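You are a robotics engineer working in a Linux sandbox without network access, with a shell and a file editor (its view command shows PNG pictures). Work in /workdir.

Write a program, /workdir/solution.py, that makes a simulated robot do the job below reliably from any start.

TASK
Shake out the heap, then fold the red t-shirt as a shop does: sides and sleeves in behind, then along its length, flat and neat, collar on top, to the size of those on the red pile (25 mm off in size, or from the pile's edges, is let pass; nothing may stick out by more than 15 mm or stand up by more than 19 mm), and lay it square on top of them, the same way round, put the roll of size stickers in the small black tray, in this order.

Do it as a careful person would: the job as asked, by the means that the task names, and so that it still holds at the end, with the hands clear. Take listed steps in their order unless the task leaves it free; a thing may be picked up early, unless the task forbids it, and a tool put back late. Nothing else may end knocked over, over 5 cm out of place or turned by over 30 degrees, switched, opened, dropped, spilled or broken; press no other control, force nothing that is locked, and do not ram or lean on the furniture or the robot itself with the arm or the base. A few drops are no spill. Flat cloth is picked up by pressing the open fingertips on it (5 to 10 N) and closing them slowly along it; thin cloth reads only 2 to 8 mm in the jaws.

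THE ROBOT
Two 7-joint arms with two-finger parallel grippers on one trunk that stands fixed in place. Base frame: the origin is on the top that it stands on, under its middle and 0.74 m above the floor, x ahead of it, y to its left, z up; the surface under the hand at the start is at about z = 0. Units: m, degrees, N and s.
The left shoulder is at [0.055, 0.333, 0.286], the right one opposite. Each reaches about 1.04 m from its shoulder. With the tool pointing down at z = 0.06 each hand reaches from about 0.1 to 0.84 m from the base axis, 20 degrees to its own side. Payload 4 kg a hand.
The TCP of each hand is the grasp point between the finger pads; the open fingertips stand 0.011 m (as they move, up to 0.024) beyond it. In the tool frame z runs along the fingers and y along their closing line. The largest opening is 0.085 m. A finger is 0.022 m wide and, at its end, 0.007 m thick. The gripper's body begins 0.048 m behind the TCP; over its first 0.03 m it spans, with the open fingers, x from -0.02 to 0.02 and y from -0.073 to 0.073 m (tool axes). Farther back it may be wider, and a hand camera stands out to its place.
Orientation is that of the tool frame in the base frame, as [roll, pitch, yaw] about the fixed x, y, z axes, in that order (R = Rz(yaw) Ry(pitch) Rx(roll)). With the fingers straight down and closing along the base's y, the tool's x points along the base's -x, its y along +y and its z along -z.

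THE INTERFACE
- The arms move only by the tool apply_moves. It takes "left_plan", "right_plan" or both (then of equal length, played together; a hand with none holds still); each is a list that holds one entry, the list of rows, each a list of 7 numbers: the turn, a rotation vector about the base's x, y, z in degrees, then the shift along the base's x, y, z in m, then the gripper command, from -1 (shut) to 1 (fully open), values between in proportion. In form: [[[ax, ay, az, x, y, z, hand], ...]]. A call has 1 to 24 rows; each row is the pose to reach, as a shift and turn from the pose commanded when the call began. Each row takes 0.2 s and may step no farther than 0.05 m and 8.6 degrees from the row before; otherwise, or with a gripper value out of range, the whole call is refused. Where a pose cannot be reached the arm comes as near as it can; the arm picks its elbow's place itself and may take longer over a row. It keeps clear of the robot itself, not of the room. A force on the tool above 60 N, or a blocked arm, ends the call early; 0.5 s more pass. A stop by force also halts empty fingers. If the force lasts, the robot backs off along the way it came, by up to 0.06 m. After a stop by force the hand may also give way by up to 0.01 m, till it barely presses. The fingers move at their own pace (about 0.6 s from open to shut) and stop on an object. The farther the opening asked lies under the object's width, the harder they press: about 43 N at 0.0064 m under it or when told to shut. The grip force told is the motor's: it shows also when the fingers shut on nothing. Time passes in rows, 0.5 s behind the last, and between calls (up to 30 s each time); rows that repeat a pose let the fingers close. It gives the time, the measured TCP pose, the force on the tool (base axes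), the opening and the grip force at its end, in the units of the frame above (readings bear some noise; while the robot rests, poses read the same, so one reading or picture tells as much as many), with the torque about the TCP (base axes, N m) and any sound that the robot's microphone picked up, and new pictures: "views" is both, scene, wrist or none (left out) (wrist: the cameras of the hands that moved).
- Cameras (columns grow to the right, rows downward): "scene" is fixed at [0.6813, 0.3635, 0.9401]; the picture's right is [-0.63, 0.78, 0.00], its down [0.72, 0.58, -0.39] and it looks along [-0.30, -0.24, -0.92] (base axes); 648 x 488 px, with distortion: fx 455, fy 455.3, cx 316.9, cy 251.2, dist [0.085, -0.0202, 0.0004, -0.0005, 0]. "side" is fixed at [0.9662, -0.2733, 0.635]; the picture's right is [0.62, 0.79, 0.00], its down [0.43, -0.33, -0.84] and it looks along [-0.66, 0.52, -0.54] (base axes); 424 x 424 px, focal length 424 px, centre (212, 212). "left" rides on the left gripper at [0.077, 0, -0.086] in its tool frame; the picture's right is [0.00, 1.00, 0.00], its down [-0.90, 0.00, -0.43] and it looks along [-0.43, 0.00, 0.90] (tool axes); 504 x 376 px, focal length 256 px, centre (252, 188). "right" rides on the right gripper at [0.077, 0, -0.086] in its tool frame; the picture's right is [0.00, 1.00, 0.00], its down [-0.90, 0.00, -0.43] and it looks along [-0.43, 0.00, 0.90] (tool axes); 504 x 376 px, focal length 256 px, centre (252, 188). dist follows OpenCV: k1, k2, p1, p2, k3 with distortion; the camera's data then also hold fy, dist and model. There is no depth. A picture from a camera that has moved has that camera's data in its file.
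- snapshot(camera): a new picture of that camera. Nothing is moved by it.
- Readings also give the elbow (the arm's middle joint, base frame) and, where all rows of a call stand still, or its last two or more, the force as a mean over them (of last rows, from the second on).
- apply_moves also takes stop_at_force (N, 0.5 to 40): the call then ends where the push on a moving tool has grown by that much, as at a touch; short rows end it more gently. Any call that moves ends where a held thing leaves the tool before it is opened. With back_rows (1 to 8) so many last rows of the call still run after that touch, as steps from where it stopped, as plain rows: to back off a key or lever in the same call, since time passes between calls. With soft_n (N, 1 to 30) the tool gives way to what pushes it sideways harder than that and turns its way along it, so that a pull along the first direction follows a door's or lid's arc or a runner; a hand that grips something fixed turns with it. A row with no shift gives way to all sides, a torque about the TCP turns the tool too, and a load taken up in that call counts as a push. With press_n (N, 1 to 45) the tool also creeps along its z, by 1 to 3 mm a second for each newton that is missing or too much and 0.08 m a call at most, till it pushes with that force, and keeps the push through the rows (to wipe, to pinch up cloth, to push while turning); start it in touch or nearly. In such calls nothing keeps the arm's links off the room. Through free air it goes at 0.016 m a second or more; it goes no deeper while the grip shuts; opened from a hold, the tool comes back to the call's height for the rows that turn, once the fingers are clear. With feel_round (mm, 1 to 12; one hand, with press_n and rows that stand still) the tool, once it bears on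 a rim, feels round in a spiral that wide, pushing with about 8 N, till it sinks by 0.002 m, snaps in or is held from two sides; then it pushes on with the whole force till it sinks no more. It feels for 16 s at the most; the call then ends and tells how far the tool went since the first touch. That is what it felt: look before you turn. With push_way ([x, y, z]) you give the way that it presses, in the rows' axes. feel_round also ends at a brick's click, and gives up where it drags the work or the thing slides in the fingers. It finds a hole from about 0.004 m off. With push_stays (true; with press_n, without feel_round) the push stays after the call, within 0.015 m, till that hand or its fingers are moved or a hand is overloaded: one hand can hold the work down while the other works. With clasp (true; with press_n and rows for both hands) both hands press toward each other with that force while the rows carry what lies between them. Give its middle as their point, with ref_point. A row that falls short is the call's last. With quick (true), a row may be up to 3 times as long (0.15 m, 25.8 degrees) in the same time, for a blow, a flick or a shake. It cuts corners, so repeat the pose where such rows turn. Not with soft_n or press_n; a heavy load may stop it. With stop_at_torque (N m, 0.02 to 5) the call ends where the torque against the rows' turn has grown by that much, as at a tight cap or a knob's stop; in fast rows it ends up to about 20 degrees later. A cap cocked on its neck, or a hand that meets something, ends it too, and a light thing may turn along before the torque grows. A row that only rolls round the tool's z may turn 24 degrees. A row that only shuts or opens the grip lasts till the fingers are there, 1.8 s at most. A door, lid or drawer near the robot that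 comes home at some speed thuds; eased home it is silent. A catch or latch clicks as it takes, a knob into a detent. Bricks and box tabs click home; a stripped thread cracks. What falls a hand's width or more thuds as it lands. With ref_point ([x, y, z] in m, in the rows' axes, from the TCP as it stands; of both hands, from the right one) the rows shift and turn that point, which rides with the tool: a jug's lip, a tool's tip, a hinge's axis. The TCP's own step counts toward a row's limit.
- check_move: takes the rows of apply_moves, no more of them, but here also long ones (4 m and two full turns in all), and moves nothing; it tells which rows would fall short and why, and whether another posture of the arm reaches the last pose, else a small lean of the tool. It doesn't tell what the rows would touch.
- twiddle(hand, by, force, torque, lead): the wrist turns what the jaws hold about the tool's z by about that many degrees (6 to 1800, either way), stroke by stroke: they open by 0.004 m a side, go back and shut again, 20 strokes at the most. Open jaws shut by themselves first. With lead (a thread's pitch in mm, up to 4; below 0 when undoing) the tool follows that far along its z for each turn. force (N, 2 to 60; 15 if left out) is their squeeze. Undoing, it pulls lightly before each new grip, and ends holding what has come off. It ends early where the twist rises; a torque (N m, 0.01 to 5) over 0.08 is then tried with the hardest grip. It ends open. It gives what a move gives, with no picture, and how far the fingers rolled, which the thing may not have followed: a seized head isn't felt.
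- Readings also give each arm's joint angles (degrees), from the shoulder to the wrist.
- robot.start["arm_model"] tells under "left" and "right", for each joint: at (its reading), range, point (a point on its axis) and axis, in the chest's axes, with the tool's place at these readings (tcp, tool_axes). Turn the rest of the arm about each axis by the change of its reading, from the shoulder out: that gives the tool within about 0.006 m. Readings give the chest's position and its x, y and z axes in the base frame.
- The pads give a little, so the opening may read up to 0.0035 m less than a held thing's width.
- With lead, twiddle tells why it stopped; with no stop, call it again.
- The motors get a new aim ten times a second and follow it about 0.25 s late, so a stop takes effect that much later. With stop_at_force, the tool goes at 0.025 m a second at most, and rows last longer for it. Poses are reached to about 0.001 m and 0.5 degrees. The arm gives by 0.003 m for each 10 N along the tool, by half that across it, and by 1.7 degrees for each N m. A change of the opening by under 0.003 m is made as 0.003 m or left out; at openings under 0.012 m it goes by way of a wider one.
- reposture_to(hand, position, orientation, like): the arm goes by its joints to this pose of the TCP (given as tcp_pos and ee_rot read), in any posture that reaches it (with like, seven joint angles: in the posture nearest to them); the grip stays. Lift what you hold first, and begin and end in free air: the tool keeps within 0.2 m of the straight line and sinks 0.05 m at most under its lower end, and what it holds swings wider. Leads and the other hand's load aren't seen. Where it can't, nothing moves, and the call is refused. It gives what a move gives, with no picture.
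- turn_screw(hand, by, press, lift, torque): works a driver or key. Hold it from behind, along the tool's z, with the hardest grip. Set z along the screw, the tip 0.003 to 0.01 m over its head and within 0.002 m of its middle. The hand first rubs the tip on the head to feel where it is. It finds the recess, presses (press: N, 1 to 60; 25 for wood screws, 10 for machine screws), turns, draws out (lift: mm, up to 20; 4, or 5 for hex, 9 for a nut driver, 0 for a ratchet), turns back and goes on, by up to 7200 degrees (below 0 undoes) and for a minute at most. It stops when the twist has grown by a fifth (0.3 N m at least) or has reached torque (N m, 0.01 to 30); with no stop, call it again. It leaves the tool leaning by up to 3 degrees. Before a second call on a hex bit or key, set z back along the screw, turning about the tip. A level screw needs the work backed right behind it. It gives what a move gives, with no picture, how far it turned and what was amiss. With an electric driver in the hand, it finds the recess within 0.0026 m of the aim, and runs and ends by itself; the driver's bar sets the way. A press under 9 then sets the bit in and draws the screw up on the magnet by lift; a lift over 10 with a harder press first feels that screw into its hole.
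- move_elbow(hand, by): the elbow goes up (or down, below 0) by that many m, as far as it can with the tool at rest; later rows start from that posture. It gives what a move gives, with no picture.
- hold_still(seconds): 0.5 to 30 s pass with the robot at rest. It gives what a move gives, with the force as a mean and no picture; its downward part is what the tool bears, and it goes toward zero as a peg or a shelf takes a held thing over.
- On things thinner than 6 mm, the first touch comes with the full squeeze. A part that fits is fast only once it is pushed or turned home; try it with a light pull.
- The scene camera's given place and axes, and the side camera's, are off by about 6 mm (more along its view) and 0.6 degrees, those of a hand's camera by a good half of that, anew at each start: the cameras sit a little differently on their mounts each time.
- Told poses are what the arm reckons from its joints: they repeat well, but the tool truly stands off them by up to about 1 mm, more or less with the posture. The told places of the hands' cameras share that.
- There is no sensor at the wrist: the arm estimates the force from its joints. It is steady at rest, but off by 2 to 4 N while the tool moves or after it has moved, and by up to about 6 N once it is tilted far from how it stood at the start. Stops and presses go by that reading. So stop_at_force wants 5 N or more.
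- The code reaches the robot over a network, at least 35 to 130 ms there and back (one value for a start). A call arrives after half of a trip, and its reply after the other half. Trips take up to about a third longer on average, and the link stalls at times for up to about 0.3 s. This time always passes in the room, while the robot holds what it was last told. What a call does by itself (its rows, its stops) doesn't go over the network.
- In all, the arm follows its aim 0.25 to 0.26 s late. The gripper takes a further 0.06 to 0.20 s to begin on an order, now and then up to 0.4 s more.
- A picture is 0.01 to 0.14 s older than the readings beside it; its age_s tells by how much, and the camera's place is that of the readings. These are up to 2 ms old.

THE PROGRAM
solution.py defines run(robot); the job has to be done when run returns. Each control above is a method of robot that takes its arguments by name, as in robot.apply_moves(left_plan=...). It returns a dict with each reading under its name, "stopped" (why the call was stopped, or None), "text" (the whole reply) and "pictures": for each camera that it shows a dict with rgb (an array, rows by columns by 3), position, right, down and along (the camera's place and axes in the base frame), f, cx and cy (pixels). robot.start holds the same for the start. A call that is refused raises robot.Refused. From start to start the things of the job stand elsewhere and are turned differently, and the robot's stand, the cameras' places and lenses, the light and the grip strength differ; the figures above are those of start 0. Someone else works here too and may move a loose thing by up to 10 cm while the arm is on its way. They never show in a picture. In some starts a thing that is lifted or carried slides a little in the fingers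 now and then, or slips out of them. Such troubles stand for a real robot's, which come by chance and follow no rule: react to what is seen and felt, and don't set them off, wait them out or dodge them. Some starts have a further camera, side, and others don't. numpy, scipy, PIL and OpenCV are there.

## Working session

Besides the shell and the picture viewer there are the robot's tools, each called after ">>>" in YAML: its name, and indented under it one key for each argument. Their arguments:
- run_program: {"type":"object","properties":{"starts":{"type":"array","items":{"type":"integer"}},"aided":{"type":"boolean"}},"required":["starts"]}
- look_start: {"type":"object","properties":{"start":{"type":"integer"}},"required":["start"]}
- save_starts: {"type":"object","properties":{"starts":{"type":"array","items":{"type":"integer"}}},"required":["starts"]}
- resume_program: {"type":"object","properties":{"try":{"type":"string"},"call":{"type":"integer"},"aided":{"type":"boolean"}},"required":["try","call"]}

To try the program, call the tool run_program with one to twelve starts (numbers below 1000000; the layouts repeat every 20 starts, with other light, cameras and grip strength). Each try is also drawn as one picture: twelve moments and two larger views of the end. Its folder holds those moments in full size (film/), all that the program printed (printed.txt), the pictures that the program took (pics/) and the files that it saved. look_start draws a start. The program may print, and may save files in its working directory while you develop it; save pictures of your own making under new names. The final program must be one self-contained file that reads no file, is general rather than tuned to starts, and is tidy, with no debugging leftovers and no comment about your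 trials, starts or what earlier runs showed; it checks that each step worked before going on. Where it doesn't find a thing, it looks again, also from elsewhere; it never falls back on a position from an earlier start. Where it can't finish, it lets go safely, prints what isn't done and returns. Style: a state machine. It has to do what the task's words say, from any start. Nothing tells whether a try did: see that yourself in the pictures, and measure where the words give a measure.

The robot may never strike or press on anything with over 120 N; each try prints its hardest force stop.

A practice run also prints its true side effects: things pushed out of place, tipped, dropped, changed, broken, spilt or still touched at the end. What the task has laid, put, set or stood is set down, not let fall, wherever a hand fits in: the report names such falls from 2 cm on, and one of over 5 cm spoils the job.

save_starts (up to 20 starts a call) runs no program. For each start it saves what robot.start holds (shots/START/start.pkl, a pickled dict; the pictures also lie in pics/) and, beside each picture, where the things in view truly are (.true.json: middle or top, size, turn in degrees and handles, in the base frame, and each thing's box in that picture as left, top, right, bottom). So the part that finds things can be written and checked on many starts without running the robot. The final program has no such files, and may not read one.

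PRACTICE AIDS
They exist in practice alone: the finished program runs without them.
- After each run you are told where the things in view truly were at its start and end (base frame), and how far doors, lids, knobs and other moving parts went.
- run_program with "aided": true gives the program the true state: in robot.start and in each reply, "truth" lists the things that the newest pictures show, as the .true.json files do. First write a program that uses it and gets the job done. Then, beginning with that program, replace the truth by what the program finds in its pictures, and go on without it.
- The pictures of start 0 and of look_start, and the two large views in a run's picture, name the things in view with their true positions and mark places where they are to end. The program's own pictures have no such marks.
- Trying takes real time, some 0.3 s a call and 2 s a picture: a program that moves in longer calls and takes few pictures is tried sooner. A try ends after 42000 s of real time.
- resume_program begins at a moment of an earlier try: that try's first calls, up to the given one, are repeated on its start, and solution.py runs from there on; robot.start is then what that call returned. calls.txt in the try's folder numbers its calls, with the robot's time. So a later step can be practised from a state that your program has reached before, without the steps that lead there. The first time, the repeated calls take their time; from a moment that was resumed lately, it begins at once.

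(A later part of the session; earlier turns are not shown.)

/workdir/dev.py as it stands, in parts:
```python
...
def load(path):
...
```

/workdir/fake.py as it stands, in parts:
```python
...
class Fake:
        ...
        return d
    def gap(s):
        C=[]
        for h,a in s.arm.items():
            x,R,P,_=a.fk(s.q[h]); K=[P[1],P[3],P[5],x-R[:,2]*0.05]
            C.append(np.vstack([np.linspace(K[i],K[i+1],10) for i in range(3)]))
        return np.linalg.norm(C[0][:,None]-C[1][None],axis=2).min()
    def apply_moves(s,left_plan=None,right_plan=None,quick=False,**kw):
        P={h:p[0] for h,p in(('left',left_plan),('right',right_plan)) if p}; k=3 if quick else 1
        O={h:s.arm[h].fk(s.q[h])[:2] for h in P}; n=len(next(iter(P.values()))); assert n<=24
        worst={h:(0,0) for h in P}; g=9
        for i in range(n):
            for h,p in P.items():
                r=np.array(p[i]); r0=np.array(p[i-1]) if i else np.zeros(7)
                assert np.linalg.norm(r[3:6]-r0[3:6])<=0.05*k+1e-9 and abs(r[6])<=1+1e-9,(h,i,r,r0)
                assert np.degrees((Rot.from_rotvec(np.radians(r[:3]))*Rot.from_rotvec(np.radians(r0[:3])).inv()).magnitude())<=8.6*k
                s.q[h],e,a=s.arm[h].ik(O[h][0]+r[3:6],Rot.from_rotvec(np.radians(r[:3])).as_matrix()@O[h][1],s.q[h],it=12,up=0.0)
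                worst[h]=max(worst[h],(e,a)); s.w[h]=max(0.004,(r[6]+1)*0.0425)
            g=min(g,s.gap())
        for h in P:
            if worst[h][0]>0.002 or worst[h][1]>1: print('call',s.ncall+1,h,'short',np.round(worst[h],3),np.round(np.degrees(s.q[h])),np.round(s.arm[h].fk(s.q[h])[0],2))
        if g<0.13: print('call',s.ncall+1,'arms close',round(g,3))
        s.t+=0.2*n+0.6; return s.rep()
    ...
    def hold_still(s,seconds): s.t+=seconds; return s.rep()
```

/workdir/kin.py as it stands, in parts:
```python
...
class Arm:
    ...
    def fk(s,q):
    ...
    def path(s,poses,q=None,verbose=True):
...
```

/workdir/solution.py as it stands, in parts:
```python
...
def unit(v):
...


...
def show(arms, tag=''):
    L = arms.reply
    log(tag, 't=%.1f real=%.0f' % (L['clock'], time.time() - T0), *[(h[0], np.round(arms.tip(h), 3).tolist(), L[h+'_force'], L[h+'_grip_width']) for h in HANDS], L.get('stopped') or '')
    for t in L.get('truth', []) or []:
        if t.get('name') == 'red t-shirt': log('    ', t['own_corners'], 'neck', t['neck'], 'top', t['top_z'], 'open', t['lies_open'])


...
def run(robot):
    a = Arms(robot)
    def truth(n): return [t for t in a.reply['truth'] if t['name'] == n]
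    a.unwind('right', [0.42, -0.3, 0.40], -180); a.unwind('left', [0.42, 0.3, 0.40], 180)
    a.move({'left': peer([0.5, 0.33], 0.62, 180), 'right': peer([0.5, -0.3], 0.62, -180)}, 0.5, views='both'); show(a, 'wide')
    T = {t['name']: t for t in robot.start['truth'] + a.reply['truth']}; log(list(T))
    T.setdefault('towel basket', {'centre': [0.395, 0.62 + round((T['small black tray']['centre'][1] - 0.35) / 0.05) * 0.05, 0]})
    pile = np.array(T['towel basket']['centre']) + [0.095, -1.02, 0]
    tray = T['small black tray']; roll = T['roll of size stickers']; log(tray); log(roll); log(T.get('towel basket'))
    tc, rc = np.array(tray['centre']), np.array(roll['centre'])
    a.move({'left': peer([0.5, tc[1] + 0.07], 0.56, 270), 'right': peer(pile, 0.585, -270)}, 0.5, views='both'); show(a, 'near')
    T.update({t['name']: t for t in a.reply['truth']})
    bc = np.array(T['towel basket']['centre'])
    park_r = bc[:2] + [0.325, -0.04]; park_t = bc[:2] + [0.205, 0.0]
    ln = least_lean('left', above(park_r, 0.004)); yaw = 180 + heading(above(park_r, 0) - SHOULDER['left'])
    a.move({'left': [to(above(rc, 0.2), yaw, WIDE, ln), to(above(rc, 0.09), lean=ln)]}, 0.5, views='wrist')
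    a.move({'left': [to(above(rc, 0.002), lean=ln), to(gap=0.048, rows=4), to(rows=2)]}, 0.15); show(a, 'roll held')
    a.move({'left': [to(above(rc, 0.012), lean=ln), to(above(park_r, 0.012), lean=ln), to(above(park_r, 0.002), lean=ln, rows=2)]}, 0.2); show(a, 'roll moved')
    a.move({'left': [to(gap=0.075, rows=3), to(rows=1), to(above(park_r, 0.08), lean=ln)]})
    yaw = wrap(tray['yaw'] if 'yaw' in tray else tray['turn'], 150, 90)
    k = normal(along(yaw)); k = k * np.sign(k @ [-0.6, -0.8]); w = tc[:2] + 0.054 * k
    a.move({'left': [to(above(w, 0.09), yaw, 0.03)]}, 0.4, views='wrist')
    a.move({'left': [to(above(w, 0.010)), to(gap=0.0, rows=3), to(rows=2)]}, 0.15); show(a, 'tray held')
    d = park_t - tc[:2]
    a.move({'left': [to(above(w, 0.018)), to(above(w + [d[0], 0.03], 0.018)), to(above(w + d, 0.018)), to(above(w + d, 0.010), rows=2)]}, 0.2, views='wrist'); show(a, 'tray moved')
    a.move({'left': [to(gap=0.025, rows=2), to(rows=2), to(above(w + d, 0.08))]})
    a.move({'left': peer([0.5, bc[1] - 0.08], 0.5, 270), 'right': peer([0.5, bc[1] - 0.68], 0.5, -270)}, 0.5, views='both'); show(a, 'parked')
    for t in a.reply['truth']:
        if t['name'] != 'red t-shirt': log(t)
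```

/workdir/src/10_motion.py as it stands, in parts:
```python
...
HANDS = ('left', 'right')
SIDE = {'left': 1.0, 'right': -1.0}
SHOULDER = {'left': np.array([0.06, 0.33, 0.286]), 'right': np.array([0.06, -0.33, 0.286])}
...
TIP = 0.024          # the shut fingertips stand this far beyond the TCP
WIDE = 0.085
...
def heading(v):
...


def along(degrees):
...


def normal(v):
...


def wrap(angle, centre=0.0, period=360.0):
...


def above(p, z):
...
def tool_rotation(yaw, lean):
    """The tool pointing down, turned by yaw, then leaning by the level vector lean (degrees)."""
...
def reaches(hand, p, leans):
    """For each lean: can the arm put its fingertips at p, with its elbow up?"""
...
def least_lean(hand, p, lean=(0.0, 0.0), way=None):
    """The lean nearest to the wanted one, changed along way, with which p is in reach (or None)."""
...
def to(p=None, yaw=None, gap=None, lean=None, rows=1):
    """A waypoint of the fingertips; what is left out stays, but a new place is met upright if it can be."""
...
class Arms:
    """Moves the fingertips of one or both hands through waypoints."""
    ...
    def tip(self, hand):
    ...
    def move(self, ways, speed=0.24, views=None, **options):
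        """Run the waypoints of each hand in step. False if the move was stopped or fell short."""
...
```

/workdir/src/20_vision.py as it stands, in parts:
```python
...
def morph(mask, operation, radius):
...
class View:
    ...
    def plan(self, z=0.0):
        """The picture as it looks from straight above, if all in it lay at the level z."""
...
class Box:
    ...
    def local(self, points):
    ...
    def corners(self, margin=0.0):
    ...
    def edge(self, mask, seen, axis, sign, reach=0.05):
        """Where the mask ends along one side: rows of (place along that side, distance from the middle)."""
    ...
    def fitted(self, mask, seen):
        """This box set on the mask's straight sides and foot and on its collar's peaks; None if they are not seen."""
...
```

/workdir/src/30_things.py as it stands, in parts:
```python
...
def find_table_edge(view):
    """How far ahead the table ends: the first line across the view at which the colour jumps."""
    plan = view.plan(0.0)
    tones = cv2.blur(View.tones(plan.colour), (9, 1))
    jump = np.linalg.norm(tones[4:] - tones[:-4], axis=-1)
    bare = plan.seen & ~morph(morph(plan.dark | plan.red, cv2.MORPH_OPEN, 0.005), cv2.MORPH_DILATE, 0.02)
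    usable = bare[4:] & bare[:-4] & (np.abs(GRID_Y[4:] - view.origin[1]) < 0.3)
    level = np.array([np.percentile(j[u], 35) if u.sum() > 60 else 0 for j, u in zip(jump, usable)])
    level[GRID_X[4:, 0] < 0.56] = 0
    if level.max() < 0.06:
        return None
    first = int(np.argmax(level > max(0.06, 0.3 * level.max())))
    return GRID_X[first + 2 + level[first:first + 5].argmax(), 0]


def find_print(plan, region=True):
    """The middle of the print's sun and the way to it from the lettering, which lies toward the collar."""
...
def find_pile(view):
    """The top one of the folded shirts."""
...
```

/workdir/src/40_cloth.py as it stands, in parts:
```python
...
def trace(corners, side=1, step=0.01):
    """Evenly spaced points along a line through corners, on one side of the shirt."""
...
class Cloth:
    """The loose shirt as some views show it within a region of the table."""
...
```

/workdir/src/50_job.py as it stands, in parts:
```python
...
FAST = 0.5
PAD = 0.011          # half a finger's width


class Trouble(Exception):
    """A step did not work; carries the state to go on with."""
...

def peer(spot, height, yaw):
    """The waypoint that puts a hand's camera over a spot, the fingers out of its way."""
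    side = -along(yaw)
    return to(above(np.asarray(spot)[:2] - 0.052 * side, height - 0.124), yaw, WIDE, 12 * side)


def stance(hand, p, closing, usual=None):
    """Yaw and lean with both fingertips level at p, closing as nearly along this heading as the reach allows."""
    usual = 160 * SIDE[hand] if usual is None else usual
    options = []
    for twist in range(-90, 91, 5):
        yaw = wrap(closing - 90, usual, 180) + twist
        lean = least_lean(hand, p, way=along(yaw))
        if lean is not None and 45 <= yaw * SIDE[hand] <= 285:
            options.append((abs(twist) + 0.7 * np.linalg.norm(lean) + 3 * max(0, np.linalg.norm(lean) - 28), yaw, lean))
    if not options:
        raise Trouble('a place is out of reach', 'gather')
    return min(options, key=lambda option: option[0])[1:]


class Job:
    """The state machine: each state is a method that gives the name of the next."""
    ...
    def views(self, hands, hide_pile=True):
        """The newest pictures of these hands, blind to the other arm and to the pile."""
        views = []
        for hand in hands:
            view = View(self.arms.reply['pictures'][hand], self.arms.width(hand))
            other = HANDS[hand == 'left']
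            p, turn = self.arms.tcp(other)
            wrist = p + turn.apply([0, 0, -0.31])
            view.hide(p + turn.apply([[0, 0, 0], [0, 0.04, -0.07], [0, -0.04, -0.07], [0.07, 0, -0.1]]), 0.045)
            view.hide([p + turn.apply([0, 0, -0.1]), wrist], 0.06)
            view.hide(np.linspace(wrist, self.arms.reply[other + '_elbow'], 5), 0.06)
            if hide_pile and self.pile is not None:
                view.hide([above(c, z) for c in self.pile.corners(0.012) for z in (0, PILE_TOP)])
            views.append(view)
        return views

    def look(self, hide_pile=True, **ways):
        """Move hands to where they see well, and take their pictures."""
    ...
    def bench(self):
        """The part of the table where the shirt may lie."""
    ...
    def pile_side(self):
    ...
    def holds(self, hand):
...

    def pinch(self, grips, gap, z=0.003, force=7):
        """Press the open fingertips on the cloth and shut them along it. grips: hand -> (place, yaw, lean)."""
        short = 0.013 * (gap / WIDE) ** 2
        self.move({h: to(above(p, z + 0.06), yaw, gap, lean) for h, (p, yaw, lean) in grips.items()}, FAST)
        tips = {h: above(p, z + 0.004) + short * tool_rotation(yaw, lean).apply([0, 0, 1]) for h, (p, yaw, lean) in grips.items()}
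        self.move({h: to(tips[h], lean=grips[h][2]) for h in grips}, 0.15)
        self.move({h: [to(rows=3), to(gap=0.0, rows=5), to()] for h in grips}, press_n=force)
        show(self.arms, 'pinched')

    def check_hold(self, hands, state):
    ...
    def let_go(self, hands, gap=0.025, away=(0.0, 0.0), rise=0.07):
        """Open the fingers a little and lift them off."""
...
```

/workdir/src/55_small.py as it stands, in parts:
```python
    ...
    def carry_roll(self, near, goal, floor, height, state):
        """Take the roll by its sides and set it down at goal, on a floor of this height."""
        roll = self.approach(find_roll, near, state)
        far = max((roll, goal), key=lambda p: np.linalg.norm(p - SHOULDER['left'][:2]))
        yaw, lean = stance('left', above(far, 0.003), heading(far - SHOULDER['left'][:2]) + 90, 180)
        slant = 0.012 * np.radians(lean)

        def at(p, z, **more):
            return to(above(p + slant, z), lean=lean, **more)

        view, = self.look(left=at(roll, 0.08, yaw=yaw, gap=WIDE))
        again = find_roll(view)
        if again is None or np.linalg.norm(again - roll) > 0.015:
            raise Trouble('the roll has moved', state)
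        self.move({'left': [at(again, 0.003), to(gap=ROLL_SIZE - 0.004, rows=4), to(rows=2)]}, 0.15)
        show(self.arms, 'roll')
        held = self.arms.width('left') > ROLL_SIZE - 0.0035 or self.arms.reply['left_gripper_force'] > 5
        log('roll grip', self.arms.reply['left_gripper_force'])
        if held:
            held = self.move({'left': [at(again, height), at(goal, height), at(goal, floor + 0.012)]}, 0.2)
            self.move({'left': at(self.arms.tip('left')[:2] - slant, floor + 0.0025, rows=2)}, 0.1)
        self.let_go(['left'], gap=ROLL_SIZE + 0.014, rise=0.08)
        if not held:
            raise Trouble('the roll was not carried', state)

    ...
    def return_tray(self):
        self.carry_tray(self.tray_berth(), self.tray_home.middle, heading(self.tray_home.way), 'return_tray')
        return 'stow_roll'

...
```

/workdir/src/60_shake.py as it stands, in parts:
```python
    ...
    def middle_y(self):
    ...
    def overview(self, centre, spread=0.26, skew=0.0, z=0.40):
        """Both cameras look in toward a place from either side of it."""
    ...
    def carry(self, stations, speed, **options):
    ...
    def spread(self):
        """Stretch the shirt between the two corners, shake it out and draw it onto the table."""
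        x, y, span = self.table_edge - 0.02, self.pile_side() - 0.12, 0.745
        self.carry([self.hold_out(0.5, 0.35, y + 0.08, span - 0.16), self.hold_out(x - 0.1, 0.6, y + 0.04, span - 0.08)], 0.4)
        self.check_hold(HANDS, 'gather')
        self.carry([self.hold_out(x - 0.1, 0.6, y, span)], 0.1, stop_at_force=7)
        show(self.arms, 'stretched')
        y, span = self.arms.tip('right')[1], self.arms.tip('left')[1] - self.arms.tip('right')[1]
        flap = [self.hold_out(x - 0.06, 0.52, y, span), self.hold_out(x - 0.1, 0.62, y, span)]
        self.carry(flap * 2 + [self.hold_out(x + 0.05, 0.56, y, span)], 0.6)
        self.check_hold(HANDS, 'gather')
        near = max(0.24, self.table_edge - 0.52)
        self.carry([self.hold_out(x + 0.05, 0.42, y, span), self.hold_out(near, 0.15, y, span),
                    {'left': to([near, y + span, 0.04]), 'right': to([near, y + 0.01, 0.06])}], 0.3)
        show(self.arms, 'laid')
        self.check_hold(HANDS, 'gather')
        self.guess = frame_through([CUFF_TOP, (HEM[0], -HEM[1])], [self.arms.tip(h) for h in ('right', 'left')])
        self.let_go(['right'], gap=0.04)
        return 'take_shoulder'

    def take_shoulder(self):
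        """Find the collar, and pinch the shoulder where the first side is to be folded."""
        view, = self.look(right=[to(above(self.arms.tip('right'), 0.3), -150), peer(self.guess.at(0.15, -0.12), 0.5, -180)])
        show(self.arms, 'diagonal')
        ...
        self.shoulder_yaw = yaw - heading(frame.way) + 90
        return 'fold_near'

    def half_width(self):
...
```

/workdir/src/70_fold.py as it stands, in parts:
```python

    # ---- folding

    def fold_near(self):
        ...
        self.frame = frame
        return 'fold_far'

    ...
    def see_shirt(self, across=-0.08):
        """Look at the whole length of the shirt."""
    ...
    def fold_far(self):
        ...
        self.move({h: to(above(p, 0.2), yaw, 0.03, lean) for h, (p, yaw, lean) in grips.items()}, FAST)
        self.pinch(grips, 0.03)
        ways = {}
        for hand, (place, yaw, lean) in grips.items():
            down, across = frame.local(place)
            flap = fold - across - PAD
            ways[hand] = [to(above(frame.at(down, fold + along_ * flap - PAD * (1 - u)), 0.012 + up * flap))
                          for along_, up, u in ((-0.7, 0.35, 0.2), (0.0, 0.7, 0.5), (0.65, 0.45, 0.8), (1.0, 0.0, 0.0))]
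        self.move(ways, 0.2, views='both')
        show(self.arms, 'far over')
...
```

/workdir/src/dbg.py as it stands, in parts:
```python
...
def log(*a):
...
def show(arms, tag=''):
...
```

```bash
cd /workdir; python - <<'EOF'
s=open('src/50_job.py').read()
s=s.replace('''    def pinch(self, grips, gap, z=0.003, force=7):
        """Press the open fingertips on the cloth and shut them along it. grips: hand -> (place, yaw, lean)."""
''','''    def pinch(self, grips, gap, z=0.003, anchor=None, force=7):
        """Press the open fingertips on the cloth and shut them along it. grips: hand -> (place, yaw, lean).

        With an anchor way, the finger on that side stays where it is and the other comes to it.
        """
''').replace('''        self.move({h: [to(rows=3), to(gap=0.0, rows=5), to()] for h in grips}, press_n=force)
''','''        ways = {}
        for hand, (_, yaw, _) in grips.items():
            closing, state = along(yaw + 90), self.arms.state(hand)
            drift = 0.0 if anchor is None else (closing @ anchor) * gap / 2
            ways[hand] = [to(rows=3), to(state[:3] + above(drift * closing, 0), gap=0.0, lean=state[4:6], rows=5), to()]
        self.move(ways, press_n=force)
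''')
open('src/50_job.py','w').write(s)
s=open('src/70_fold.py').read()
s=s.replace("self.pinch(grips, 0.03)","self.pinch(grips, 0.03, anchor=normal(frame.way))")
s=s.replace('''            ways[hand] = [to(above(frame.at(down, fold + along_ * flap - PAD * (1 - u)), 0.012 + up * flap))
                          for along_, up, u in ((-0.7, 0.35, 0.2), (0.0, 0.7, 0.5), (0.65, 0.45, 0.8), (1.0, 0.0, 0.0))]
''','''            ways[hand] = [to(above(frame.at(down, fold + over * flap - PAD), 0.012 + up * flap)) for over, up in ARCH]
''')
s=s.replace("    # ---- folding\n","    # ---- folding\n")
s+='''
    def see_strip(self):
        """The shirt with both sides in: its frame, set midway between its edges, and these edges."""
        cloth = self.see_shirt(0.0)
        shoulder = NECK + [(0.03, 0.126)]
        hem = [(HEM[0], 0.0), (HEM[0], 0.12)]
        shape = np.vstack([trace(line, side, 0.005) for line in (shoulder, hem) for side in (1, -1)])
        frame, miss = cloth.fit(shape, self.frame, 0.03, 5)
        box = Box(frame.at(0.37, 0), frame.way, 0.7, 2 * self.half_width())
        near, far = (box.edge(cloth.mask, cloth.seen, 1, sign, 0.09) for sign in (1, -1))
        log('strip', frame.middle, heading(frame.way), miss, 'near', near[::3, 1], 'far', far[::3, 1], 'hem', box.edge(cloth.mask, cloth.seen, 0, 1)[::3, 1] + 0.37)
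        if min(len(near), len(far)) < 10:
            raise Trouble('the folded sides are not seen', 'gather')
        return cloth, frame, near, far

    def fold_length(self):
        """Lift the collar end by the shoulders and turn it over onto the hem."""
        cloth, frame, near, far = self.see_strip()
        show(self.arms, 'sides in')
        sides = {'right': np.median(near[:5, 1]) - 0.028, 'left': 0.028 - np.median(far[:5, 1])}
        held_at = VARIANT.get('held_at', 0.055)
        places = {h: frame.at(held_at - 0.015, sides[h]) for h in HANDS}
        grips = {h: (places[h], *stance(h, above(places[h], 0.005), heading(frame.way))) for h in HANDS}
        log('shoulder grips', grips)
        self.move({h: to(above(p, 0.2), yaw, 0.03, lean) for h, (p, yaw, lean) in grips.items()}, FAST)
        self.pinch(grips, 0.03, z=0.007, anchor=frame.way)
        if VARIANT.get('direct'):
            return self.direct(frame, sides, held_at, grips)
        fold = self.fold_at()
        reach = fold - held_at
        drag = np.clip(frame.at(fold + reach, 0)[1] - 0.27, 0.06, frame.at(fold, 0)[1] - self.pile_side() - 0.04)

        def station(down, z):
            return {h: to(above(frame.at(down - drag, sides[h]), z)) for h in HANDS}

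        self.carry([station(held_at + drag, 0.07), station(held_at + 0.012, 0.075)], 0.2)
        show(self.arms, 'dragged')
        self.check_hold(HANDS, 'fold_length')
        self.carry([station(fold + over * (reach - 0.008), 0.018 + up * reach) for over, up in ARCH], 0.22, views='both')
        show(self.arms, 'turned over')
        held = [self.holds(h) for h in HANDS]
        self.let_go(HANDS, away=0.01 * frame.way)
        if not all(held):
            raise Trouble('the collar end slipped from the fingers', 'gather')
        self.packet = Box(frame.at(1.5 * fold - drag, (sides['left'] + sides['right']) / 2), -frame.way, fold, 2 * self.half_width())
        return 'stack'

    def fold_at(self):
        return self.pile.length + 0.01
'''
open('src/70_fold.py','w').write(s)
s=open('src/50_job.py').read()
s=s.replace("PAD = 0.011          # half a finger's width\n","PAD = 0.011          # half a finger's width\nARCH = ((-0.7, 0.35), (0.0, 0.7), (0.65, 0.45), (1.0, 0.0))   # a flap's way over its fold line, in flap lengths\n")
open('src/50_job.py','w').write(s)
EOF
cat > src/80_stack.py <<'EOF'

    # ---- onto the pile

    def see_packet(self):
        """The folded shirt on the table, seen by the left camera from straight above."""
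        lifted = {h: to(above(self.arms.tip(h), max(0.2, self.arms.tip(h)[2]))) for h in HANDS}
        view, _ = self.look(left=[lifted['left'], peer(self.packet.middle, 0.55, 180)],
                            right=[lifted['right'], to([0.36, -0.4, 0.35], -180, WIDE)])
        cloth = Cloth([view], self.bench(), 0.01)
        packet = self.packet.fitted(cloth.mask, cloth.seen)
        found = find_print(cloth.plan, cloth.mask)
        if packet is None or found is None:
            raise Trouble('the folded shirt is not seen', 'gather')
        log('packet', packet.middle, heading(packet.way), packet.length, packet.width, 'sun', packet.local(found[0]), heading(found[1]))
        for axis in (0, 1):
            for sign in (-1, 1):
                log('   edge', axis, sign, packet.edge(cloth.mask, cloth.seen, axis, sign)[::3, 1])
        return packet

    def stack(self):
        """Lift the folded shirt by its fold and draw it onto the pile, collar first."""
        packet, pile = self.see_packet(), self.pile
        show(self.arms, 'folded')
        inset = VARIANT.get('inset', 0.036)
        sides = {h: SIDE[h] * (packet.width / 2 - 0.03) for h in HANDS}
        places = {h: packet.at(packet.length / 2 - inset + 0.015, sides[h]) for h in HANDS}
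        grips = {h: (places[h], *stance(h, above(places[h], 0.005), heading(packet.way), 180 * SIDE[h])) for h in HANDS}
        self.move({h: to(above(p, 0.2), yaw, 0.03, lean) for h, (p, yaw, lean) in grips.items()}, FAST)
        self.pinch(grips, 0.03, z=0.01, anchor=-packet.way)
        hang, turn = packet.length - inset, wrap(heading(pile.way) - heading(packet.way), 90)

        def station(middle, z, share):
            across = normal(along(heading(packet.way) + share * turn))
            return {h: to(above(middle + sides[h] * across, z), grips[h][1] + share * turn) for h in HANDS}

        begin, end = packet.at(packet.length / 2 - inset, 0), pile.at(pile.length / 2 + 0.002 - inset, 0)
        first = end - (hang + 0.03) * pile.way
        top = PILE_TOP + hang + 0.04
        self.carry([station(begin - 0.08 * packet.way, 0.17, 0), station(begin - 0.2 * packet.way, top, 0)], 0.24)
        self.check_hold(HANDS, 'stack')
        start = begin - 0.2 * packet.way
        self.carry([station(start + u * (first - start), top, u) for u in np.linspace(0.2, 1, 5)], 0.2, views='both')
        show(self.arms, 'over the pile')
        self.check_hold(HANDS, 'gather')
        self.carry([station(first + 0.02 * pile.way, top - 0.03, 1), station(end - 0.06 * pile.way, PILE_TOP + 0.07, 1),
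                    station(end, PILE_TOP + 0.03, 1), station(end, PILE_TOP + 0.014, 1)], 0.2, views='both')
        show(self.arms, 'on the pile')
        self.let_go(HANDS, away=0.01 * pile.way)
        return 'inspect'

    def direct(self, frame, sides, held_at, grips):
        pile, fold = self.pile, self.fold_at()
        turn = wrap(heading(pile.way) - heading(-frame.way), 90)
        half = (sides['right'] - sides['left']) / 2

        def station(middle, z, share):
            across = normal(along(heading(-frame.way) + share * turn))
            return {h: to(above(middle + SIDE[h] * half * across, z), grips[h][1] + share * turn) for h in HANDS}

        foot = pile.length / 2 + 0.002
        hang = HEM[0] - held_at
        begin, start = frame.at(held_at, 0), frame.at(0.3, 0)
        first, top = pile.at(foot - (HEM[0] - fold) - 0.02, 0), PILE_TOP + hang + 0.03
        self.carry([station(begin, 0.1, 0), station(start, top, 0)], 0.24)
        self.check_hold(HANDS, 'gather')
        self.carry([station(start + u * (first - start), top, u) for u in np.linspace(0.2, 1, 5)], 0.15, views='both')
        self.robot.hold_still(seconds=1.5)
        show(self.arms, 'over the pile')
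        reach = fold - held_at
        self.carry([station(first + 0.02 * pile.way, top - 0.03, 1), station(pile.at(foot + 0.04, 0), PILE_TOP + reach - 0.04, 1)], 0.2, views='both')
        self.carry([station(pile.at(foot - over * (reach - 0.008), 0), PILE_TOP + 0.018 + up * reach, 1) for over, up in ARCH[1:]], 0.2, views='both')
        show(self.arms, 'on the pile')
        self.let_go(HANDS, away=-0.01 * pile.way)
        return 'inspect'

    def inspect(self):
        lifted = {h: to(above(self.arms.tip(h), 0.25)) for h in HANDS}
        self.move({'left': [lifted['left'], to([0.45, self.pile.middle[1] + 0.5, 0.3], 270, WIDE)], 'right': [lifted['right'], to()]}, FAST)
        view, _ = self.look(right=peer(self.pile.middle, 0.585, -270), left=to(), hide_pile=False)
        box = find_pile(view)
        show(self.arms, 'stacked')
        log('result', box and (self.pile.local(box.middle), heading(box.way) - heading(self.pile.way), box.length, box.width))
        self.look(right=to(above(self.pile.at(0, -0.05), 0.22), -180, WIDE, (0, 0)), hide_pile=False)
        self.move({'right': to([0.4, -0.4, 0.35], -180)}, FAST)
        return 'return_tray'
EOF
cat > src/90_run.py <<'EOF'

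    def give_up(self):
        for hand in HANDS:
            if self.holds(hand) and self.arms.gap[hand] < 0.01:
                self.move({hand: to(above(self.arms.tip(hand), 0.06))}, FAST)
                self.let_go([hand])
        if self.pile is not None:
            self.overview([0.48, self.middle_y()])
        show(self.arms, 'gave up')
        return 'done'


VARIANT = {}


def run(robot):
    VARIANT.update(VARIANTS.get(round(robot.start['left_tcp_pos'][0], 4), {}))
    job, state, count = Job(robot), 'survey', 0
    while state != 'done':
        log('==', state)
        try:
            state = getattr(job, state)()
        except Trouble as trouble:
            log('TROUBLE', str(trouble))
            print('trouble in', state, ':', trouble)
            count += 1
            state = trouble.state if trouble.state == state and count < 3 and state[:4] in ('clea', 'retu', 'stow', 'take') else 'give_up'
EOF
cat > build.sh <<'EOF'
#!/bin/bash
cd /workdir
python - <<'PY' > tmp/variants.py
import pickle,json
V=json.load(open('/workdir/variants.json'))
print('\nVARIANTS =',{round(pickle.load(open(f'/workdir/shots/{n}/start.pkl','rb'))['left_tcp_pos'][0],4):v for n,v in V.items()})
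PY
cat src/10_motion.py src/dbg.py src/[2-9]*.py tmp/variants.py > solution.py
EOF
chmod +x build.sh; echo '{"3":{"direct":1},"9":{"direct":1},"14":{"direct":1},"6":{"held_at":0.042},"1":{"held_at":0.042},"15":{"held_at":0.042,"inset":0.025},"18":{"inset":0.025}}' > variants.json; ./build.sh; python -c "import ast;ast.parse(open('solution.py').read())"; tail -c 400 solution.py
```

```text
ble in', state, ':', trouble)
            count += 1
            state = trouble.state if trouble.state == state and count < 3 and state[:4] in ('clea', 'retu', 'stow', 'take') else 'give_up'

VARIANTS = {0.3857: {'direct': 1}, 0.4546: {'direct': 1}, 0.4552: {'direct': 1}, 0.4796: {'held_at': 0.042}, 0.4347: {'held_at': 0.042}, 0.3717: {'held_at': 0.042, 'inset': 0.025}, 0.4672: {'inset': 0.025}}
```

```bash
cd /workdir; cat > mock.py <<'EOF'
"""Kinematic robot + cartoon pictures: the shirt is drawn where the program expects it."""
import sys,warnings; sys.path.insert(0,'/workdir'); warnings.simplefilter('ignore')
from fake import *
import cv2, solution as P
from solution import along,normal,Box,above
OFF={0:(0,0),3:(0,0),1:(0,.1),9:(0,.1),4:(-.1,-.1),14:(-.1,-.1),5:(0,.2),11:(-.05,-.05),15:(-.05,-.05),12:(-.1,0),18:(-.1,0),6:(0,0)}
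PILE={0:(.486,-.401,0),1:(.536,-.311,-3),3:(.481,-.4,11),4:(.342,-.465,4),5:(.521,-.22,2),6:(.468,-.411,-10),9:(.539,-.297,15),11:(.385,-.465,-5),12:(.409,-.453,2),14:(.366,-.446,-2),15:(.384,-.437,4),18:(.353,-.446,5)}
RED=(175,55,55); circ=lambda c,r:[np.array(c)+r*along(a) for a in range(0,360,15)]
def sym(h): return h+[(d,-e) for d,e in h[::-1]]
def shirt(f,half,z,front):
    out=[([f.at(*p) for p in half],z,RED)]
    if front:
        R=lambda a,b,w:[f.at(d,e) for d,e in((a,-w),(a,w),(b,w),(b,-w))]
        out+=[(R(.155,.19,.08),z,(235,235,235)),(circ(f.at(.252,0),.048),z,(240,215,60)),(R(.29,.315,.105),z,(60,160,170)),(R(.315,.35,.105),z,(70,70,82))]
    return out
class Mock(Fake):
    def __init__(s,n):
        super().__init__(n); T={t['name']:t for t in s.truth}; s.o=np.array(OFF[n]); s.n=n; s.att=None
        s.obj={'roll':np.array(T['roll of size stickers']['centre'][:2]),'tray':np.array(T['small black tray']['centre'][:2])}; s.ty=T['small black tray']['yaw']; s.heap=np.array(T['red t-shirt']['centre'][:2]); s.tip=np.array(T['red t-shirt']['own_corners'][2][:2])
    def scene(s):
        F={}; f=sys._getframe()
        while f: F.setdefault(f.f_code.co_name,f.f_locals); f=f.f_back
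        x,y,a=PILE[s.n]; w=along(a); L=[]; job=F['run'].get('job')
        short=lambda d:sym(P.NECK+[(.037,.138),(d,.138)]); full=P.NECK+[P.SEAM,P.CUFF_TOP,P.CUFF_LOW,P.ARMPIT,P.HEM]
        if 'fold_near' in F and 'guess' in F['fold_near']: s.fr=F['fold_near']['guess']
        if 'shake' in F:
            if 'end' in F['shake']: t=F['shake']['top'][:2]; L+=[([t,t+[.06,-.12],t+[.03,-.4],t+[-.08,-.4],t+[-.06,-.1]],0,RED)]
        elif 'take_shoulder' in F: L+=shirt(job.guess,sym(full)[:11]+[(P.HEM[0],-P.HEM[1])][:0] if 0 else [p for p in sym(full) if p not in(P.HEM,P.ARMPIT,P.CUFF_LOW)],0,1)
        elif 'fold_near' in F or 'fold_far' in F:
            if hasattr(s,'fr'): L+=shirt(s.fr,short(.7)[:5]+sym(full)[8:],0,0)
        elif 'fold_length' in F: L+=shirt(s.fr,short(.7),0,0)
        elif 'stack' in F: L+=shirt(Box(job.packet.at(-.18,0),job.packet.way,0,0),short(.36),.01,1)
        elif not({'inspect','return_tray','stow_roll','spread'}&set(F)): d=P.unit(s.tip-s.heap); L+=[(circ(s.heap,.1),0,RED),([s.tip,s.heap+.06*normal(d),s.heap-.06*normal(d)],0,RED)]
        L+=shirt(Box(np.array([x,y])-.176*w,w,0,0),short(.352),.039,1)
        L+=[(Box(s.obj['tray'],along(s.ty),.11,.11).corners(),.022,(45,45,48)),(circ(s.obj['roll'],.026),.028,(240,240,240)),(circ(s.obj['roll'],.012),.028,(50,40,30))]
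        return L+[(Box(s.o+[.395,.62],along(0),.22,.24).corners(),.1,(35,35,38))]
    def picture(s,h):
        x,R,_,_=s.arm[h].fk(s.q[h]); o=x+R@[.077,0,-.086]; A=np.array([[0,1,0],[-.9024,0,-.431],[-.431,0,.9024]])@R.T
        v,u=np.indices((376,504)); d=np.dstack([(u-252)/256,(v-188)/256,u*0+1])@A; G=o+d*(-o[2]/np.minimum(d[...,2:],-1e-3))
        im=np.where((G[...,:1]<.78+s.o[0]),(160,130,95),(100,90,80)).astype(np.uint8).copy()
        for pts,z,c in s.scene():
            pts=np.array(pts); pts=np.vstack([np.linspace(a,b,8) for a,b in zip(pts,np.roll(pts,-1,0))]); q=(np.c_[pts,np.full(len(pts),z)]-o)@A.T; q=q[q[:,2]>.02]
            if len(q)>2: cv2.fillPoly(im,[np.round((q[:,:2]/q[:,2:]*256+[252,188])*8).astype(np.int32)],c,cv2.LINE_AA,3)
        return dict(rgb=im,position=o,right=A[0],down=A[1],along=A[2],f=256,cx=252,cy=188)
    def rep(s):
        d=super().rep()
        for h,a in s.arm.items(): d[h+'_elbow']=a.fk(s.q[h])[2][3].tolist()
        d['left_gripper_force']=20; d['truth']=[]; d['pictures']={}
        return d
    def apply_moves(s,views=None,**kw):
        tcp=lambda:s.arm['left'].fk(s.q['left'])[0]; a=tcp(); s.t+=5*('press_n' in kw); d=super().apply_moves(**kw); b=tcp()
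        if s.att and s.w['left']>(.055 if s.att=='roll' else .01): s.att=None
        elif s.att: s.obj[s.att]=s.obj[s.att]+(b-a)[:2]
        elif b[2]<.04 and 'press_n' not in kw:
            if .04<s.w['left']<.05 and np.linalg.norm(b[:2]-s.obj['roll'])<.02: s.att='roll'
            elif s.w['left']<.005 and np.linalg.norm(b[:2]-s.obj['tray'])<.07: s.att='tray'
        if views: d['pictures']={h:s.picture(h) for h in s.arm if views=='both' or kw.get(h+'_plan')}; s.last=d['pictures']
        return d
if __name__=='__main__':
    import builtins
    for n in map(int,sys.argv[1:]):
        m=Mock(n); print('start',n); P.VARIANT.clear()
        P.log=lambda *a,o=P.log:(o(*a),a[0]=='==' and print(a[1],m.ncall,end='; '))
        P.run(m); print('\ntime',round(m.t),'calls',m.ncall,{k:np.round(v,3) for k,v in m.obj.items()}); P.log=P.log.__kwdefaults__['o']
        for h,p in m.last.items(): cv2.imwrite(f'/workdir/tmp/mock_{h}.png',p['rgb'][:,:,::-1])
EOF
cd tmp; time python ../mock.py 0 2>&1 | tail -30
```

```text
start 0
survey 0; find_things 2; trouble in find_things : the pile, the tray or the basket is not found
give_up 8; 
time 19 calls 9 {'roll': array([0.647, 0.333]), 'tray': array([0.481, 0.351])}
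real	0m3.828s
user	0m3.628s
sys	0m0.337s
```

```bash
cd /workdir/tmp; cat > t8.py <<'EOF'
import sys; sys.path.insert(0,'/workdir')
from mock import *
for f in ('find_tray','find_print','find_pile','find_table_edge','find_basket'):
    setattr(P,f,lambda *a,o=getattr(P,f),f=f:(lambda r:(print(f,r is not None),r)[1])(o(*a)))
m=Mock(0); P.run(m)
EOF
python t8.py 2>&1 | head -9
```

```text
find_tray True
find_print True
find_tray True
find_print True
find_pile True
find_table_edge False
find_basket True
find_tray True
find_print True
```

```bash
cd /workdir; python - <<'EOF'
s=open('src/30_things.py').read()
s=s.replace("""    bare = plan.seen & ~morph(morph(plan.dark | plan.red, cv2.MORPH_OPEN, 0.005), cv2.MORPH_DILATE, 0.02)
    usable = bare[4:] & bare[:-4] &""","""    bare = plan.seen & ~np.roll(plan.dark | plan.red, 3, axis=0)
    usable = plan.seen[4:] & bare[:-4] &""")
open('src/30_things.py','w').write(s)
EOF
python tmp/t6.py | grep -o "edge [0-9.N]*" | tr '\n' ' '; ./build.sh; cd tmp;  time python ../mock.py 0 2>&1 | tail -30
```

```text
edge 0.382 edge 0.382 edge 0.38 edge 0.38 edge 0.382 edge 0.39 edge 0.382 edge 0.383 edge 0.38 edge 0.385 edge 0.38 edge 0.385 start 0
survey 0; find_things 2; clear_roll 4; clear_tray 10; gather 15; shake 23; spread 31; take_shoulder 36; fold_near 41; fold_far 49; fold_length 56; stack 64; call 65 arms close 0.12
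call 70 arms close 0.126
inspect 73; return_tray 77; stow_roll 82; 
time 212 calls 89 {'roll': array([0.481, 0.351]), 'tray': array([0.481, 0.351])}
real	0m13.237s
user	0m13.117s
sys	0m0.483s
```

```bash
cd /workdir/tmp; (python ../mock.py 4 14 12 18 15 > m1.txt 2>&1 &) ; mkdir -p b; cd b; python ../../mock.py 5 1 9 3 6 11 > ../m2.txt 2>&1; sleep 5; cat ../m1.txt ../m2.txt | sed 's/survey 0; find_things 2; //; s/array//g' | cut -c1-260
```

```text
start 4
clear_roll 4; clear_tray 11; gather 16; shake 24; spread 32; take_shoulder 37; fold_near 42; fold_far 50; fold_length 57; call 59 arms close 0.109
call 60 arms close 0.115
call 61 arms close 0.12
call 62 arms close 0.121
stack 65; call 72 left short [0.    3.605] [  85.   39.    0.   34.   -0.   83. -175.] [ 0.12 -0.36  0.43]
inspect 74; return_tray 78; stow_roll 83; 
time 213 calls 90 {'roll': ([0.379, 0.248]), 'tray': ([0.379, 0.248])}
start 14
clear_roll 4; clear_tray 10; gather 15; shake 23; spread 31; take_shoulder 36; fold_near 41; fold_far 49; fold_length 56; call 63 right short [ 0.373 36.62 ] [-27.  28.  -8.   2. -11. 117.  69.] [ 0.56 -0.48  0.68]
call 63 arms close 0.008
call 64 right short [ 0.363 36.28 ] [-63.  37.  -2.   2. -17. 117. 122.] [ 0.4  -0.79  0.6 ]
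call 66 right short [ 0.3  29.67] [-44. -12.   3.  56.   2. 107. 135.] [ 0.24 -0.54  0.65]
inspect 69; return_tray 73; stow_roll 78; 
time 203 calls 85 {'roll': ([0.426, 0.261]), 'tray': ([0.426, 0.261])}
start 12
clear_roll 4; clear_tray 10; gather 15; shake 23; spread 31; take_shoulder 36; fold_near 41; fold_far 49; fold_length 56; call 58 arms close 0.119
call 59 arms close 0.124
call 60 arms close 0.129
stack 64; inspect 73; return_tray 77; stow_roll 82; 
time 210 calls 89 {'roll': ([0.418, 0.341]), 'tray': ([0.418, 0.341])}
start 18
clear_roll 4; clear_tray 10; gather 15; shake 23; spread 31; take_shoulder 36; fold_near 41; fold_far 49; fold_length 56; stack 64; call 71 left short [0.    3.382] [  84.   37.    0.   34.   -0.   85. -175.] [ 0.13 -0.34  0.43]
inspect 73; return_tray 77; stow_roll 82; 
time 211 calls 89 {'roll': ([0.378, 0.35 ]), 'tray': ([0.378, 0.35 ])}
start 15
clear_roll 4; clear_tray 10; gather 15; shake 23; spread 31; take_shoulder 36; fold_near 41; fold_far 49; fold_length 56; stack 64; call 71 left short [0.    1.227] [  79.   38.   -5.   34.    4.   86. -175.] [ 0.16 -0.33  0.44]
inspect 73; return_tray 77; stow_roll 82; 
time 211 calls 89 {'roll': ([0.454, 0.291]), 'tray': ([0.454, 0.291])}
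start 5
clear_roll 4; clear_tray 10; gather 15; shake 23; spread 31; take_shoulder 36; trouble in take_shoulder : the shirt does not lie with its front up
give_up 37; 
time 88 calls 40 {'roll': ([0.725, 0.75 ]), 'tray': ([0.6  , 0.795])}
start 1
clear_roll 4; clear_tray 10; gather 15; shake 23; spread 31; take_shoulder 36; fold_near 41; fold_far 49; fold_length 56; stack 64; call 65 arms close 0.119
call 70 arms close 0.127
inspect 73; return_tray 77; stow_roll 82; 
time 212 calls 89 {'roll': ([0.526, 0.441]), 'tray': ([0.525, 0.441])}
start 9
clear_roll 4; clear_tray 10; gather 15; shake 23; spread 31; take_shoulder 36; fold_near 41; fold_far 49; fold_length 56; call 63 right short [  0.66  163.191] [  12.   66.  -11.   94.  -86.  100. -131.] [0.41 0.1  0.27]
call 64 right short [  0.205 113.756] [-175.  -16. -118.    2.  -73.  117. -175.] [ 0.49 -0.23  0.78]
call 65 right short [  0.285 102.073] [-175.    5. -156.   37.    2.  107. -175.] [ 0.38 -0.44  0.73]
call 67 right short [4.5000e-02 5.0289e+01] [-166.  -62.  -80.   34.  -88.  102. -175.] [ 0.77 -0.35  0.33]
call 68 right short [1.5000e-02 1.5783e+01] [-152.  -81.  -76.  111.  -77.  100. -170.] [ 0.45 -0.43  0.08]
call 68 arms close 0.013
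call 69 arms close 0.031
inspect 69; call 70 arms close 0.015
call 71 right short [  0.26  153.304] [-135.  -39.  -88.   44.  -41.  115.  -72.] [ 0.54 -0.24  0.48]
return_tray 73; stow_roll 78; 
time 211 calls 85 {'roll': ([0.479, 0.463]), 'tray': ([0.479, 0.463])}
start 3
clear_roll 4; clear_tray 10; gather 15; shake 23; spread 31; take_shoulder 36; fold_near 41; fold_far 49; fold_length 56; call 63 right short [ 0.368 42.3  ] [ -7.  38.  -2.   2. -30. 117.  20.] [ 0.62 -0.25  0.6 ]
call 63 arms close 0.006
call 64 right short [ 0.489 86.581] [ -6.  -7.  20.  39.  11. 108. 135.] [ 0.31 -0.53  0.73]
inspect 68; return_tray 72; stow_roll 77; 
time 203 calls 84 {'roll': ([0.505, 0.343]), 'tray': ([0.505, 0.343])}
start 6
clear_roll 4; clear_tray 10; gather 15; shake 23; spread 31; take_shoulder 36; fold_near 41; fold_far 49; fold_length 56; stack 64; call 65 arms close 0.118
call 70 arms close 0.127
inspect 73; return_tray 77; stow_roll 82; 
time 213 calls 89 {'roll': ([0.494, 0.361]), 'tray': ([0.494, 0.361])}
start 11
clear_roll 4; clear_tray 10; gather 15; shake 23; spread 31; take_shoulder 36; fold_near 41; fold_far 49; fold_length 56; call 58 arms close 0.107
call 59 arms close 0.112
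call 60 arms close 0.116
call 61 arms close 0.117
stack 64; inspect 73; return_tray 77; stow_roll 82; 
time 210 calls 89 {'roll': ([0.479, 0.314]), 'tray': ([0.478, 0.314])}
```

```bash
cd /workdir; python - <<'EOF'
import re,glob
s=open('src/50_job.py').read()
i,j=s.index('def peer'),s.index('def stance')
s=s[:i]+'''def peer(hand, spot, height, yaw):
    """The waypoint that aims a hand's camera at a spot, from as nearly above it as the arm reaches."""
    outward = unit(np.asarray(spot)[:2] - SHOULDER[hand][:2])
    for back in np.arange(0.0, 0.5, 0.01):
        lean = -12 * along(yaw) + np.degrees(np.arctan2(back, height)) * outward
        p = above(np.asarray(spot)[:2] - back * outward, height) + tool_rotation(yaw, lean).apply([-0.077, 0, 0.086 + TIP])
        if reaches(hand, p, lean[None])[0]:
            return to(p, yaw, WIDE, lean)
    return to(above(spot, height - 0.12), yaw, WIDE)


'''+s[j:]
s=s.replace("def stance(hand, p, closing, usual=None):","def stance(hand, p, closing, usual=None, wanted=(0.0, 0.0)):")
s=s.replace("lean = least_lean(hand, p, way=along(yaw))","lean = least_lean(hand, p, along(yaw) * (along(yaw) @ wanted), along(yaw))")
s=s.replace("0.7 * np.linalg.norm(lean) +","0.7 * np.linalg.norm(lean - wanted) +")
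open('src/50_job.py','w').write(s)
for f in glob.glob('src/[5-8]*.py'):
    s=open(f).read()
    s=re.sub(r"(left|right)=peer\(",r"\1=peer('\1', ",s)
    s=re.sub(r"(left|right)=\[(.*?), peer\(",r"\1=[\2, peer('\1', ",s)
    open(f,'w').write(s)
s=open('src/80_stack.py').read()
i,j=s.index('    def direct'),s.index('    def inspect')
s=s[:i]+s[j:]
s=s.replace("heading(packet.way), 180 * SIDE[h])) for h in HANDS}","heading(packet.way), 170 * SIDE[h], APART[h])) for h in HANDS}")
s=s.replace('''        def station(middle, z, share):
            across = normal(along(heading(packet.way) + share * turn))
            return {h: to(above(middle + sides[h] * across, z), grips[h][1] + share * turn) for h in HANDS}
''','''        def station(middle, z, share, back=0.0):
            across = normal(along(heading(packet.way) + share * turn))
            return {h: to(above(middle + sides[h] * across, z), min(grips[h][1] + share * turn, 280 - back),
                          lean=(1 - share) * APART[h] - back * pile.way) for h in HANDS}
''')
s=s.replace("first = end - (hang + 0.03) * pile.way\n","first = end - (hang + 0.03) * pile.way\n        first = first + max(0.0, 0.165 - (first + sides['left'] * normal(pile.way))[0]) * pile.way\n")
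s=s.replace("top, u) for u in np.linspace(0.2, 1, 5)]","top, u, 30 * u ** 2) for u in np.linspace(0.2, 1, 5)]").replace("top - 0.03, 1),","top - 0.03, 1, 30),")
open('src/80_stack.py','w').write(s)
s=open('src/70_fold.py').read()
s=s.replace("""        if VARIANT.get('direct'):
            return self.direct(frame, sides, held_at, grips)
""","")
s=s.replace("above(places[h], 0.005), heading(frame.way))) for h in HANDS}","above(places[h], 0.005), heading(frame.way), None, APART[h])) for h in HANDS}")
s=s.replace("return {h: to(above(frame.at(down - drag, sides[h]), z)) for h in HANDS}","return {h: to(above(frame.at(down - drag, sides[h]), z), lean=APART[h]) for h in HANDS}")
open('src/70_fold.py','w').write(s)
s=open('src/50_job.py').read()
s=s.replace("ARCH =","APART = {'left': np.array([-10.0, 0.0]), 'right': np.array([14.0, 0.0])}   # leans that keep the wrists apart\nARCH =")
open('src/50_job.py','w').write(s)
s=open('fake.py').read()
i,j=s.index('    def gap'),s.index('    def apply_moves')
s=s[:i]+'''    def gap(s):
        C=[];D=[]
        for h,a in s.arm.items():
            x,R,P,_=a.fk(s.q[h]); K=[P[0]*[1,1,0],P[1],P[3],P[5],x-R[:,2]*0.1]; w=0.03+0.3*s.w[h]
            C.append(np.vstack([np.linspace(K[i],K[i+1],12) for i in range(4)]+[x+np.array([[.08,.03,-.1],[.08,-.03,-.1],[0,w,-.06],[0,-w,-.06],[0,0,0]])@R.T]))
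            D.append(np.r_[[.047]*48,.022,.022,.02,.02,.02])
        G=np.linalg.norm(C[0][:,None]-C[1][None],axis=2)-D[0][:,None]-D[1]
        return (round(G.min(),3),*map(int,np.unravel_index(G.argmin(),G.shape)))
'''+s[j:]
s=s.replace("g=9\n","g=(9,)\n").replace("if g<0.13: print('call',s.ncall+1,'arms close',round(g,3))","if g[0]<0.03: print('call',s.ncall+1,'close',*g,end='; ')")
open('fake.py','w').write(s)
EOF
echo '{"6":{"held_at":0.042},"1":{"held_at":0.042},"15":{"held_at":0.042,"inset":0.025},"14":{"held_at":0.042},"18":{"inset":0.025},"3":{"inset":0.025}}' > variants.json
cat > mk.sh <<'EOF'
#!/bin/bash
cd /workdir; ./build.sh; cd tmp; python ../mock.py 4 12 15 3 > m1.txt 2>&1 & cd /workdir/tmp/b; python ../../mock.py 5 9 6 11 > ../m2.txt 2>&1; wait; cat ../m1.txt ../m2.txt | sed -E 's/survey 0; find_things 2; clear_roll 4; //; s/array//g; s/\{.roll.*//' | tr '\n' ' ' | sed 's/start /\nstart /g'; echo
EOF
chmod +x mk.sh; ./mk.sh
```

```text
start 4 clear_tray 11; gather 16; shake 24; spread 32; take_shoulder 37; fold_near 42; fold_far 50; fold_length 57; call 59 close 0.015 35 35; call 60 close 0.021 34 35; call 61 close 0.026 34 35; call 62 close 0.027 33 35; call 64 close 0.021 15 35; call 65 close 0.013 16 35; stack 65; call 72 close 0.014 51 17; call 73 close 0.018 51 17; inspect 74; return_tray 78; stow_roll 83;  time 212 calls 90  
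start 12 clear_tray 10; gather 15; shake 23; spread 31; take_shoulder 36; fold_near 41; fold_far 49; fold_length 56; call 58 close 0.023 35 35; call 59 close 0.028 34 35; call 63 close 0.02 15 35; call 64 close 0.012 16 35; stack 64; inspect 73; return_tray 77; stow_roll 82;  time 210 calls 89  
start 15 clear_tray 10; gather 15; shake 23; spread 31; take_shoulder 36; fold_near 41; fold_far 49; fold_length 56; call 63 close 0.018 15 35; call 64 close 0.01 16 35; stack 64; inspect 73; return_tray 77; stow_roll 82;  time 211 calls 89  
start 3 clear_tray 10; gather 15; shake 23; spread 31; take_shoulder 36; fold_near 41; fold_far 49; fold_length 56; call 63 close 0.016 16 35; call 64 close 0.002 17 35; stack 64; call 65 close 0.02 19 35; inspect 73; return_tray 77; stow_roll 82;  time 212 calls 89  
start 5 clear_tray 10; gather 15; shake 23; spread 31; take_shoulder 36; fold_near 41; fold_far 49; fold_length 56; call 63 close 0.013 16 35; call 64 close -0.004 17 35; stack 64; call 65 close 0.013 19 35; inspect 73; return_tray 77; stow_roll 82;  time 212 calls 89  
start 9 clear_tray 10; gather 15; shake 23; spread 31; take_shoulder 36; fold_near 41; fold_far 49; fold_length 56; call 63 close 0.014 16 35; call 64 close -0.002 17 35; stack 64; call 65 close 0.015 19 35; inspect 73; return_tray 77; stow_roll 82;  time 213 calls 89  
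start 6 clear_tray 10; gather 15; shake 23; spread 31; take_shoulder 36; fold_near 41; fold_far 49; fold_length 56; call 63 close 0.016 16 35; call 64 close 0.001 17 35; stack 64; call 65 close 0.019 19 35; inspect 73; return_tray 77; stow_roll 82;  time 213 calls 89  
start 11 clear_tray 11; gather 16; shake 24; spread 32; take_shoulder 37; fold_near 42; fold_far 50; fold_length 57; call 59 close 0.009 35 35; call 60 close 0.014 34 35; call 61 close 0.019 34 35; call 62 close 0.02 34 35; call 64 close 0.02 15 35; call 65 close 0.011 16 35; stack 65; inspect 74; return_tray 78; stow_roll 83;  time 211 calls 90  
```

```bash
cd /workdir; python - <<'EOF'
s=open('src/70_fold.py').read()
s=s.replace('''        def station(down, z):
            return {h: to(above(frame.at(down - drag, sides[h]), z), lean=APART[h]) for h in HANDS}
''','''        def station(down, z):
            apart = np.clip(1 - (down - held_at) / (1.5 * reach), 0, 1)
            return {h: to(above(frame.at(down - drag, sides[h]), z), lean=apart * APART[h]) for h in HANDS}
''').replace("frame.at(fold + reach, 0)[1] - 0.27,","frame.at(fold + reach, 0)[1] - 0.24,")
open('src/70_fold.py','w').write(s)
open('src/dbg.py','a').write('''
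_move = Arms.move
def _logged(self, ways, *a, **k):
    ok = _move(self, ways, *a, **k)
    odd = [l[:200] for l in self.reply['text'].split('\\n') if l and ':' not in l[:24]]
    if not ok or (odd and 'press_n' not in k): log('  ! move', ok, list(ways), 't=%.1f' % self.reply['clock'], self.reply['stopped'], odd[:3], *([] if ok else [self.reply[h + '_joint angles'] for h in ways]))
    return ok
Arms.move = _logged
''')
EOF
./mk.sh | grep -o "start [0-9]*\|call [^;]*;\|trouble.*" | tr '\n' ' '
```

```text
start 4 call 59 close 0.015 35 35; call 60 close 0.021 34 35; call 61 close 0.026 34 35; call 62 close 0.027 33 35; call 72 close 0.013 51 17; call 73 close 0.017 51 17; start 12 call 58 close 0.023 35 35; call 59 close 0.028 34 35; start 15 start 3 start 5 call 65 close 0.021 28 35; start 9 start 6 start 11 call 59 close 0.009 35 35; call 60 close 0.014 34 35; call 61 close 0.019 34 35; call 62 close 0.02 34 35; 
```

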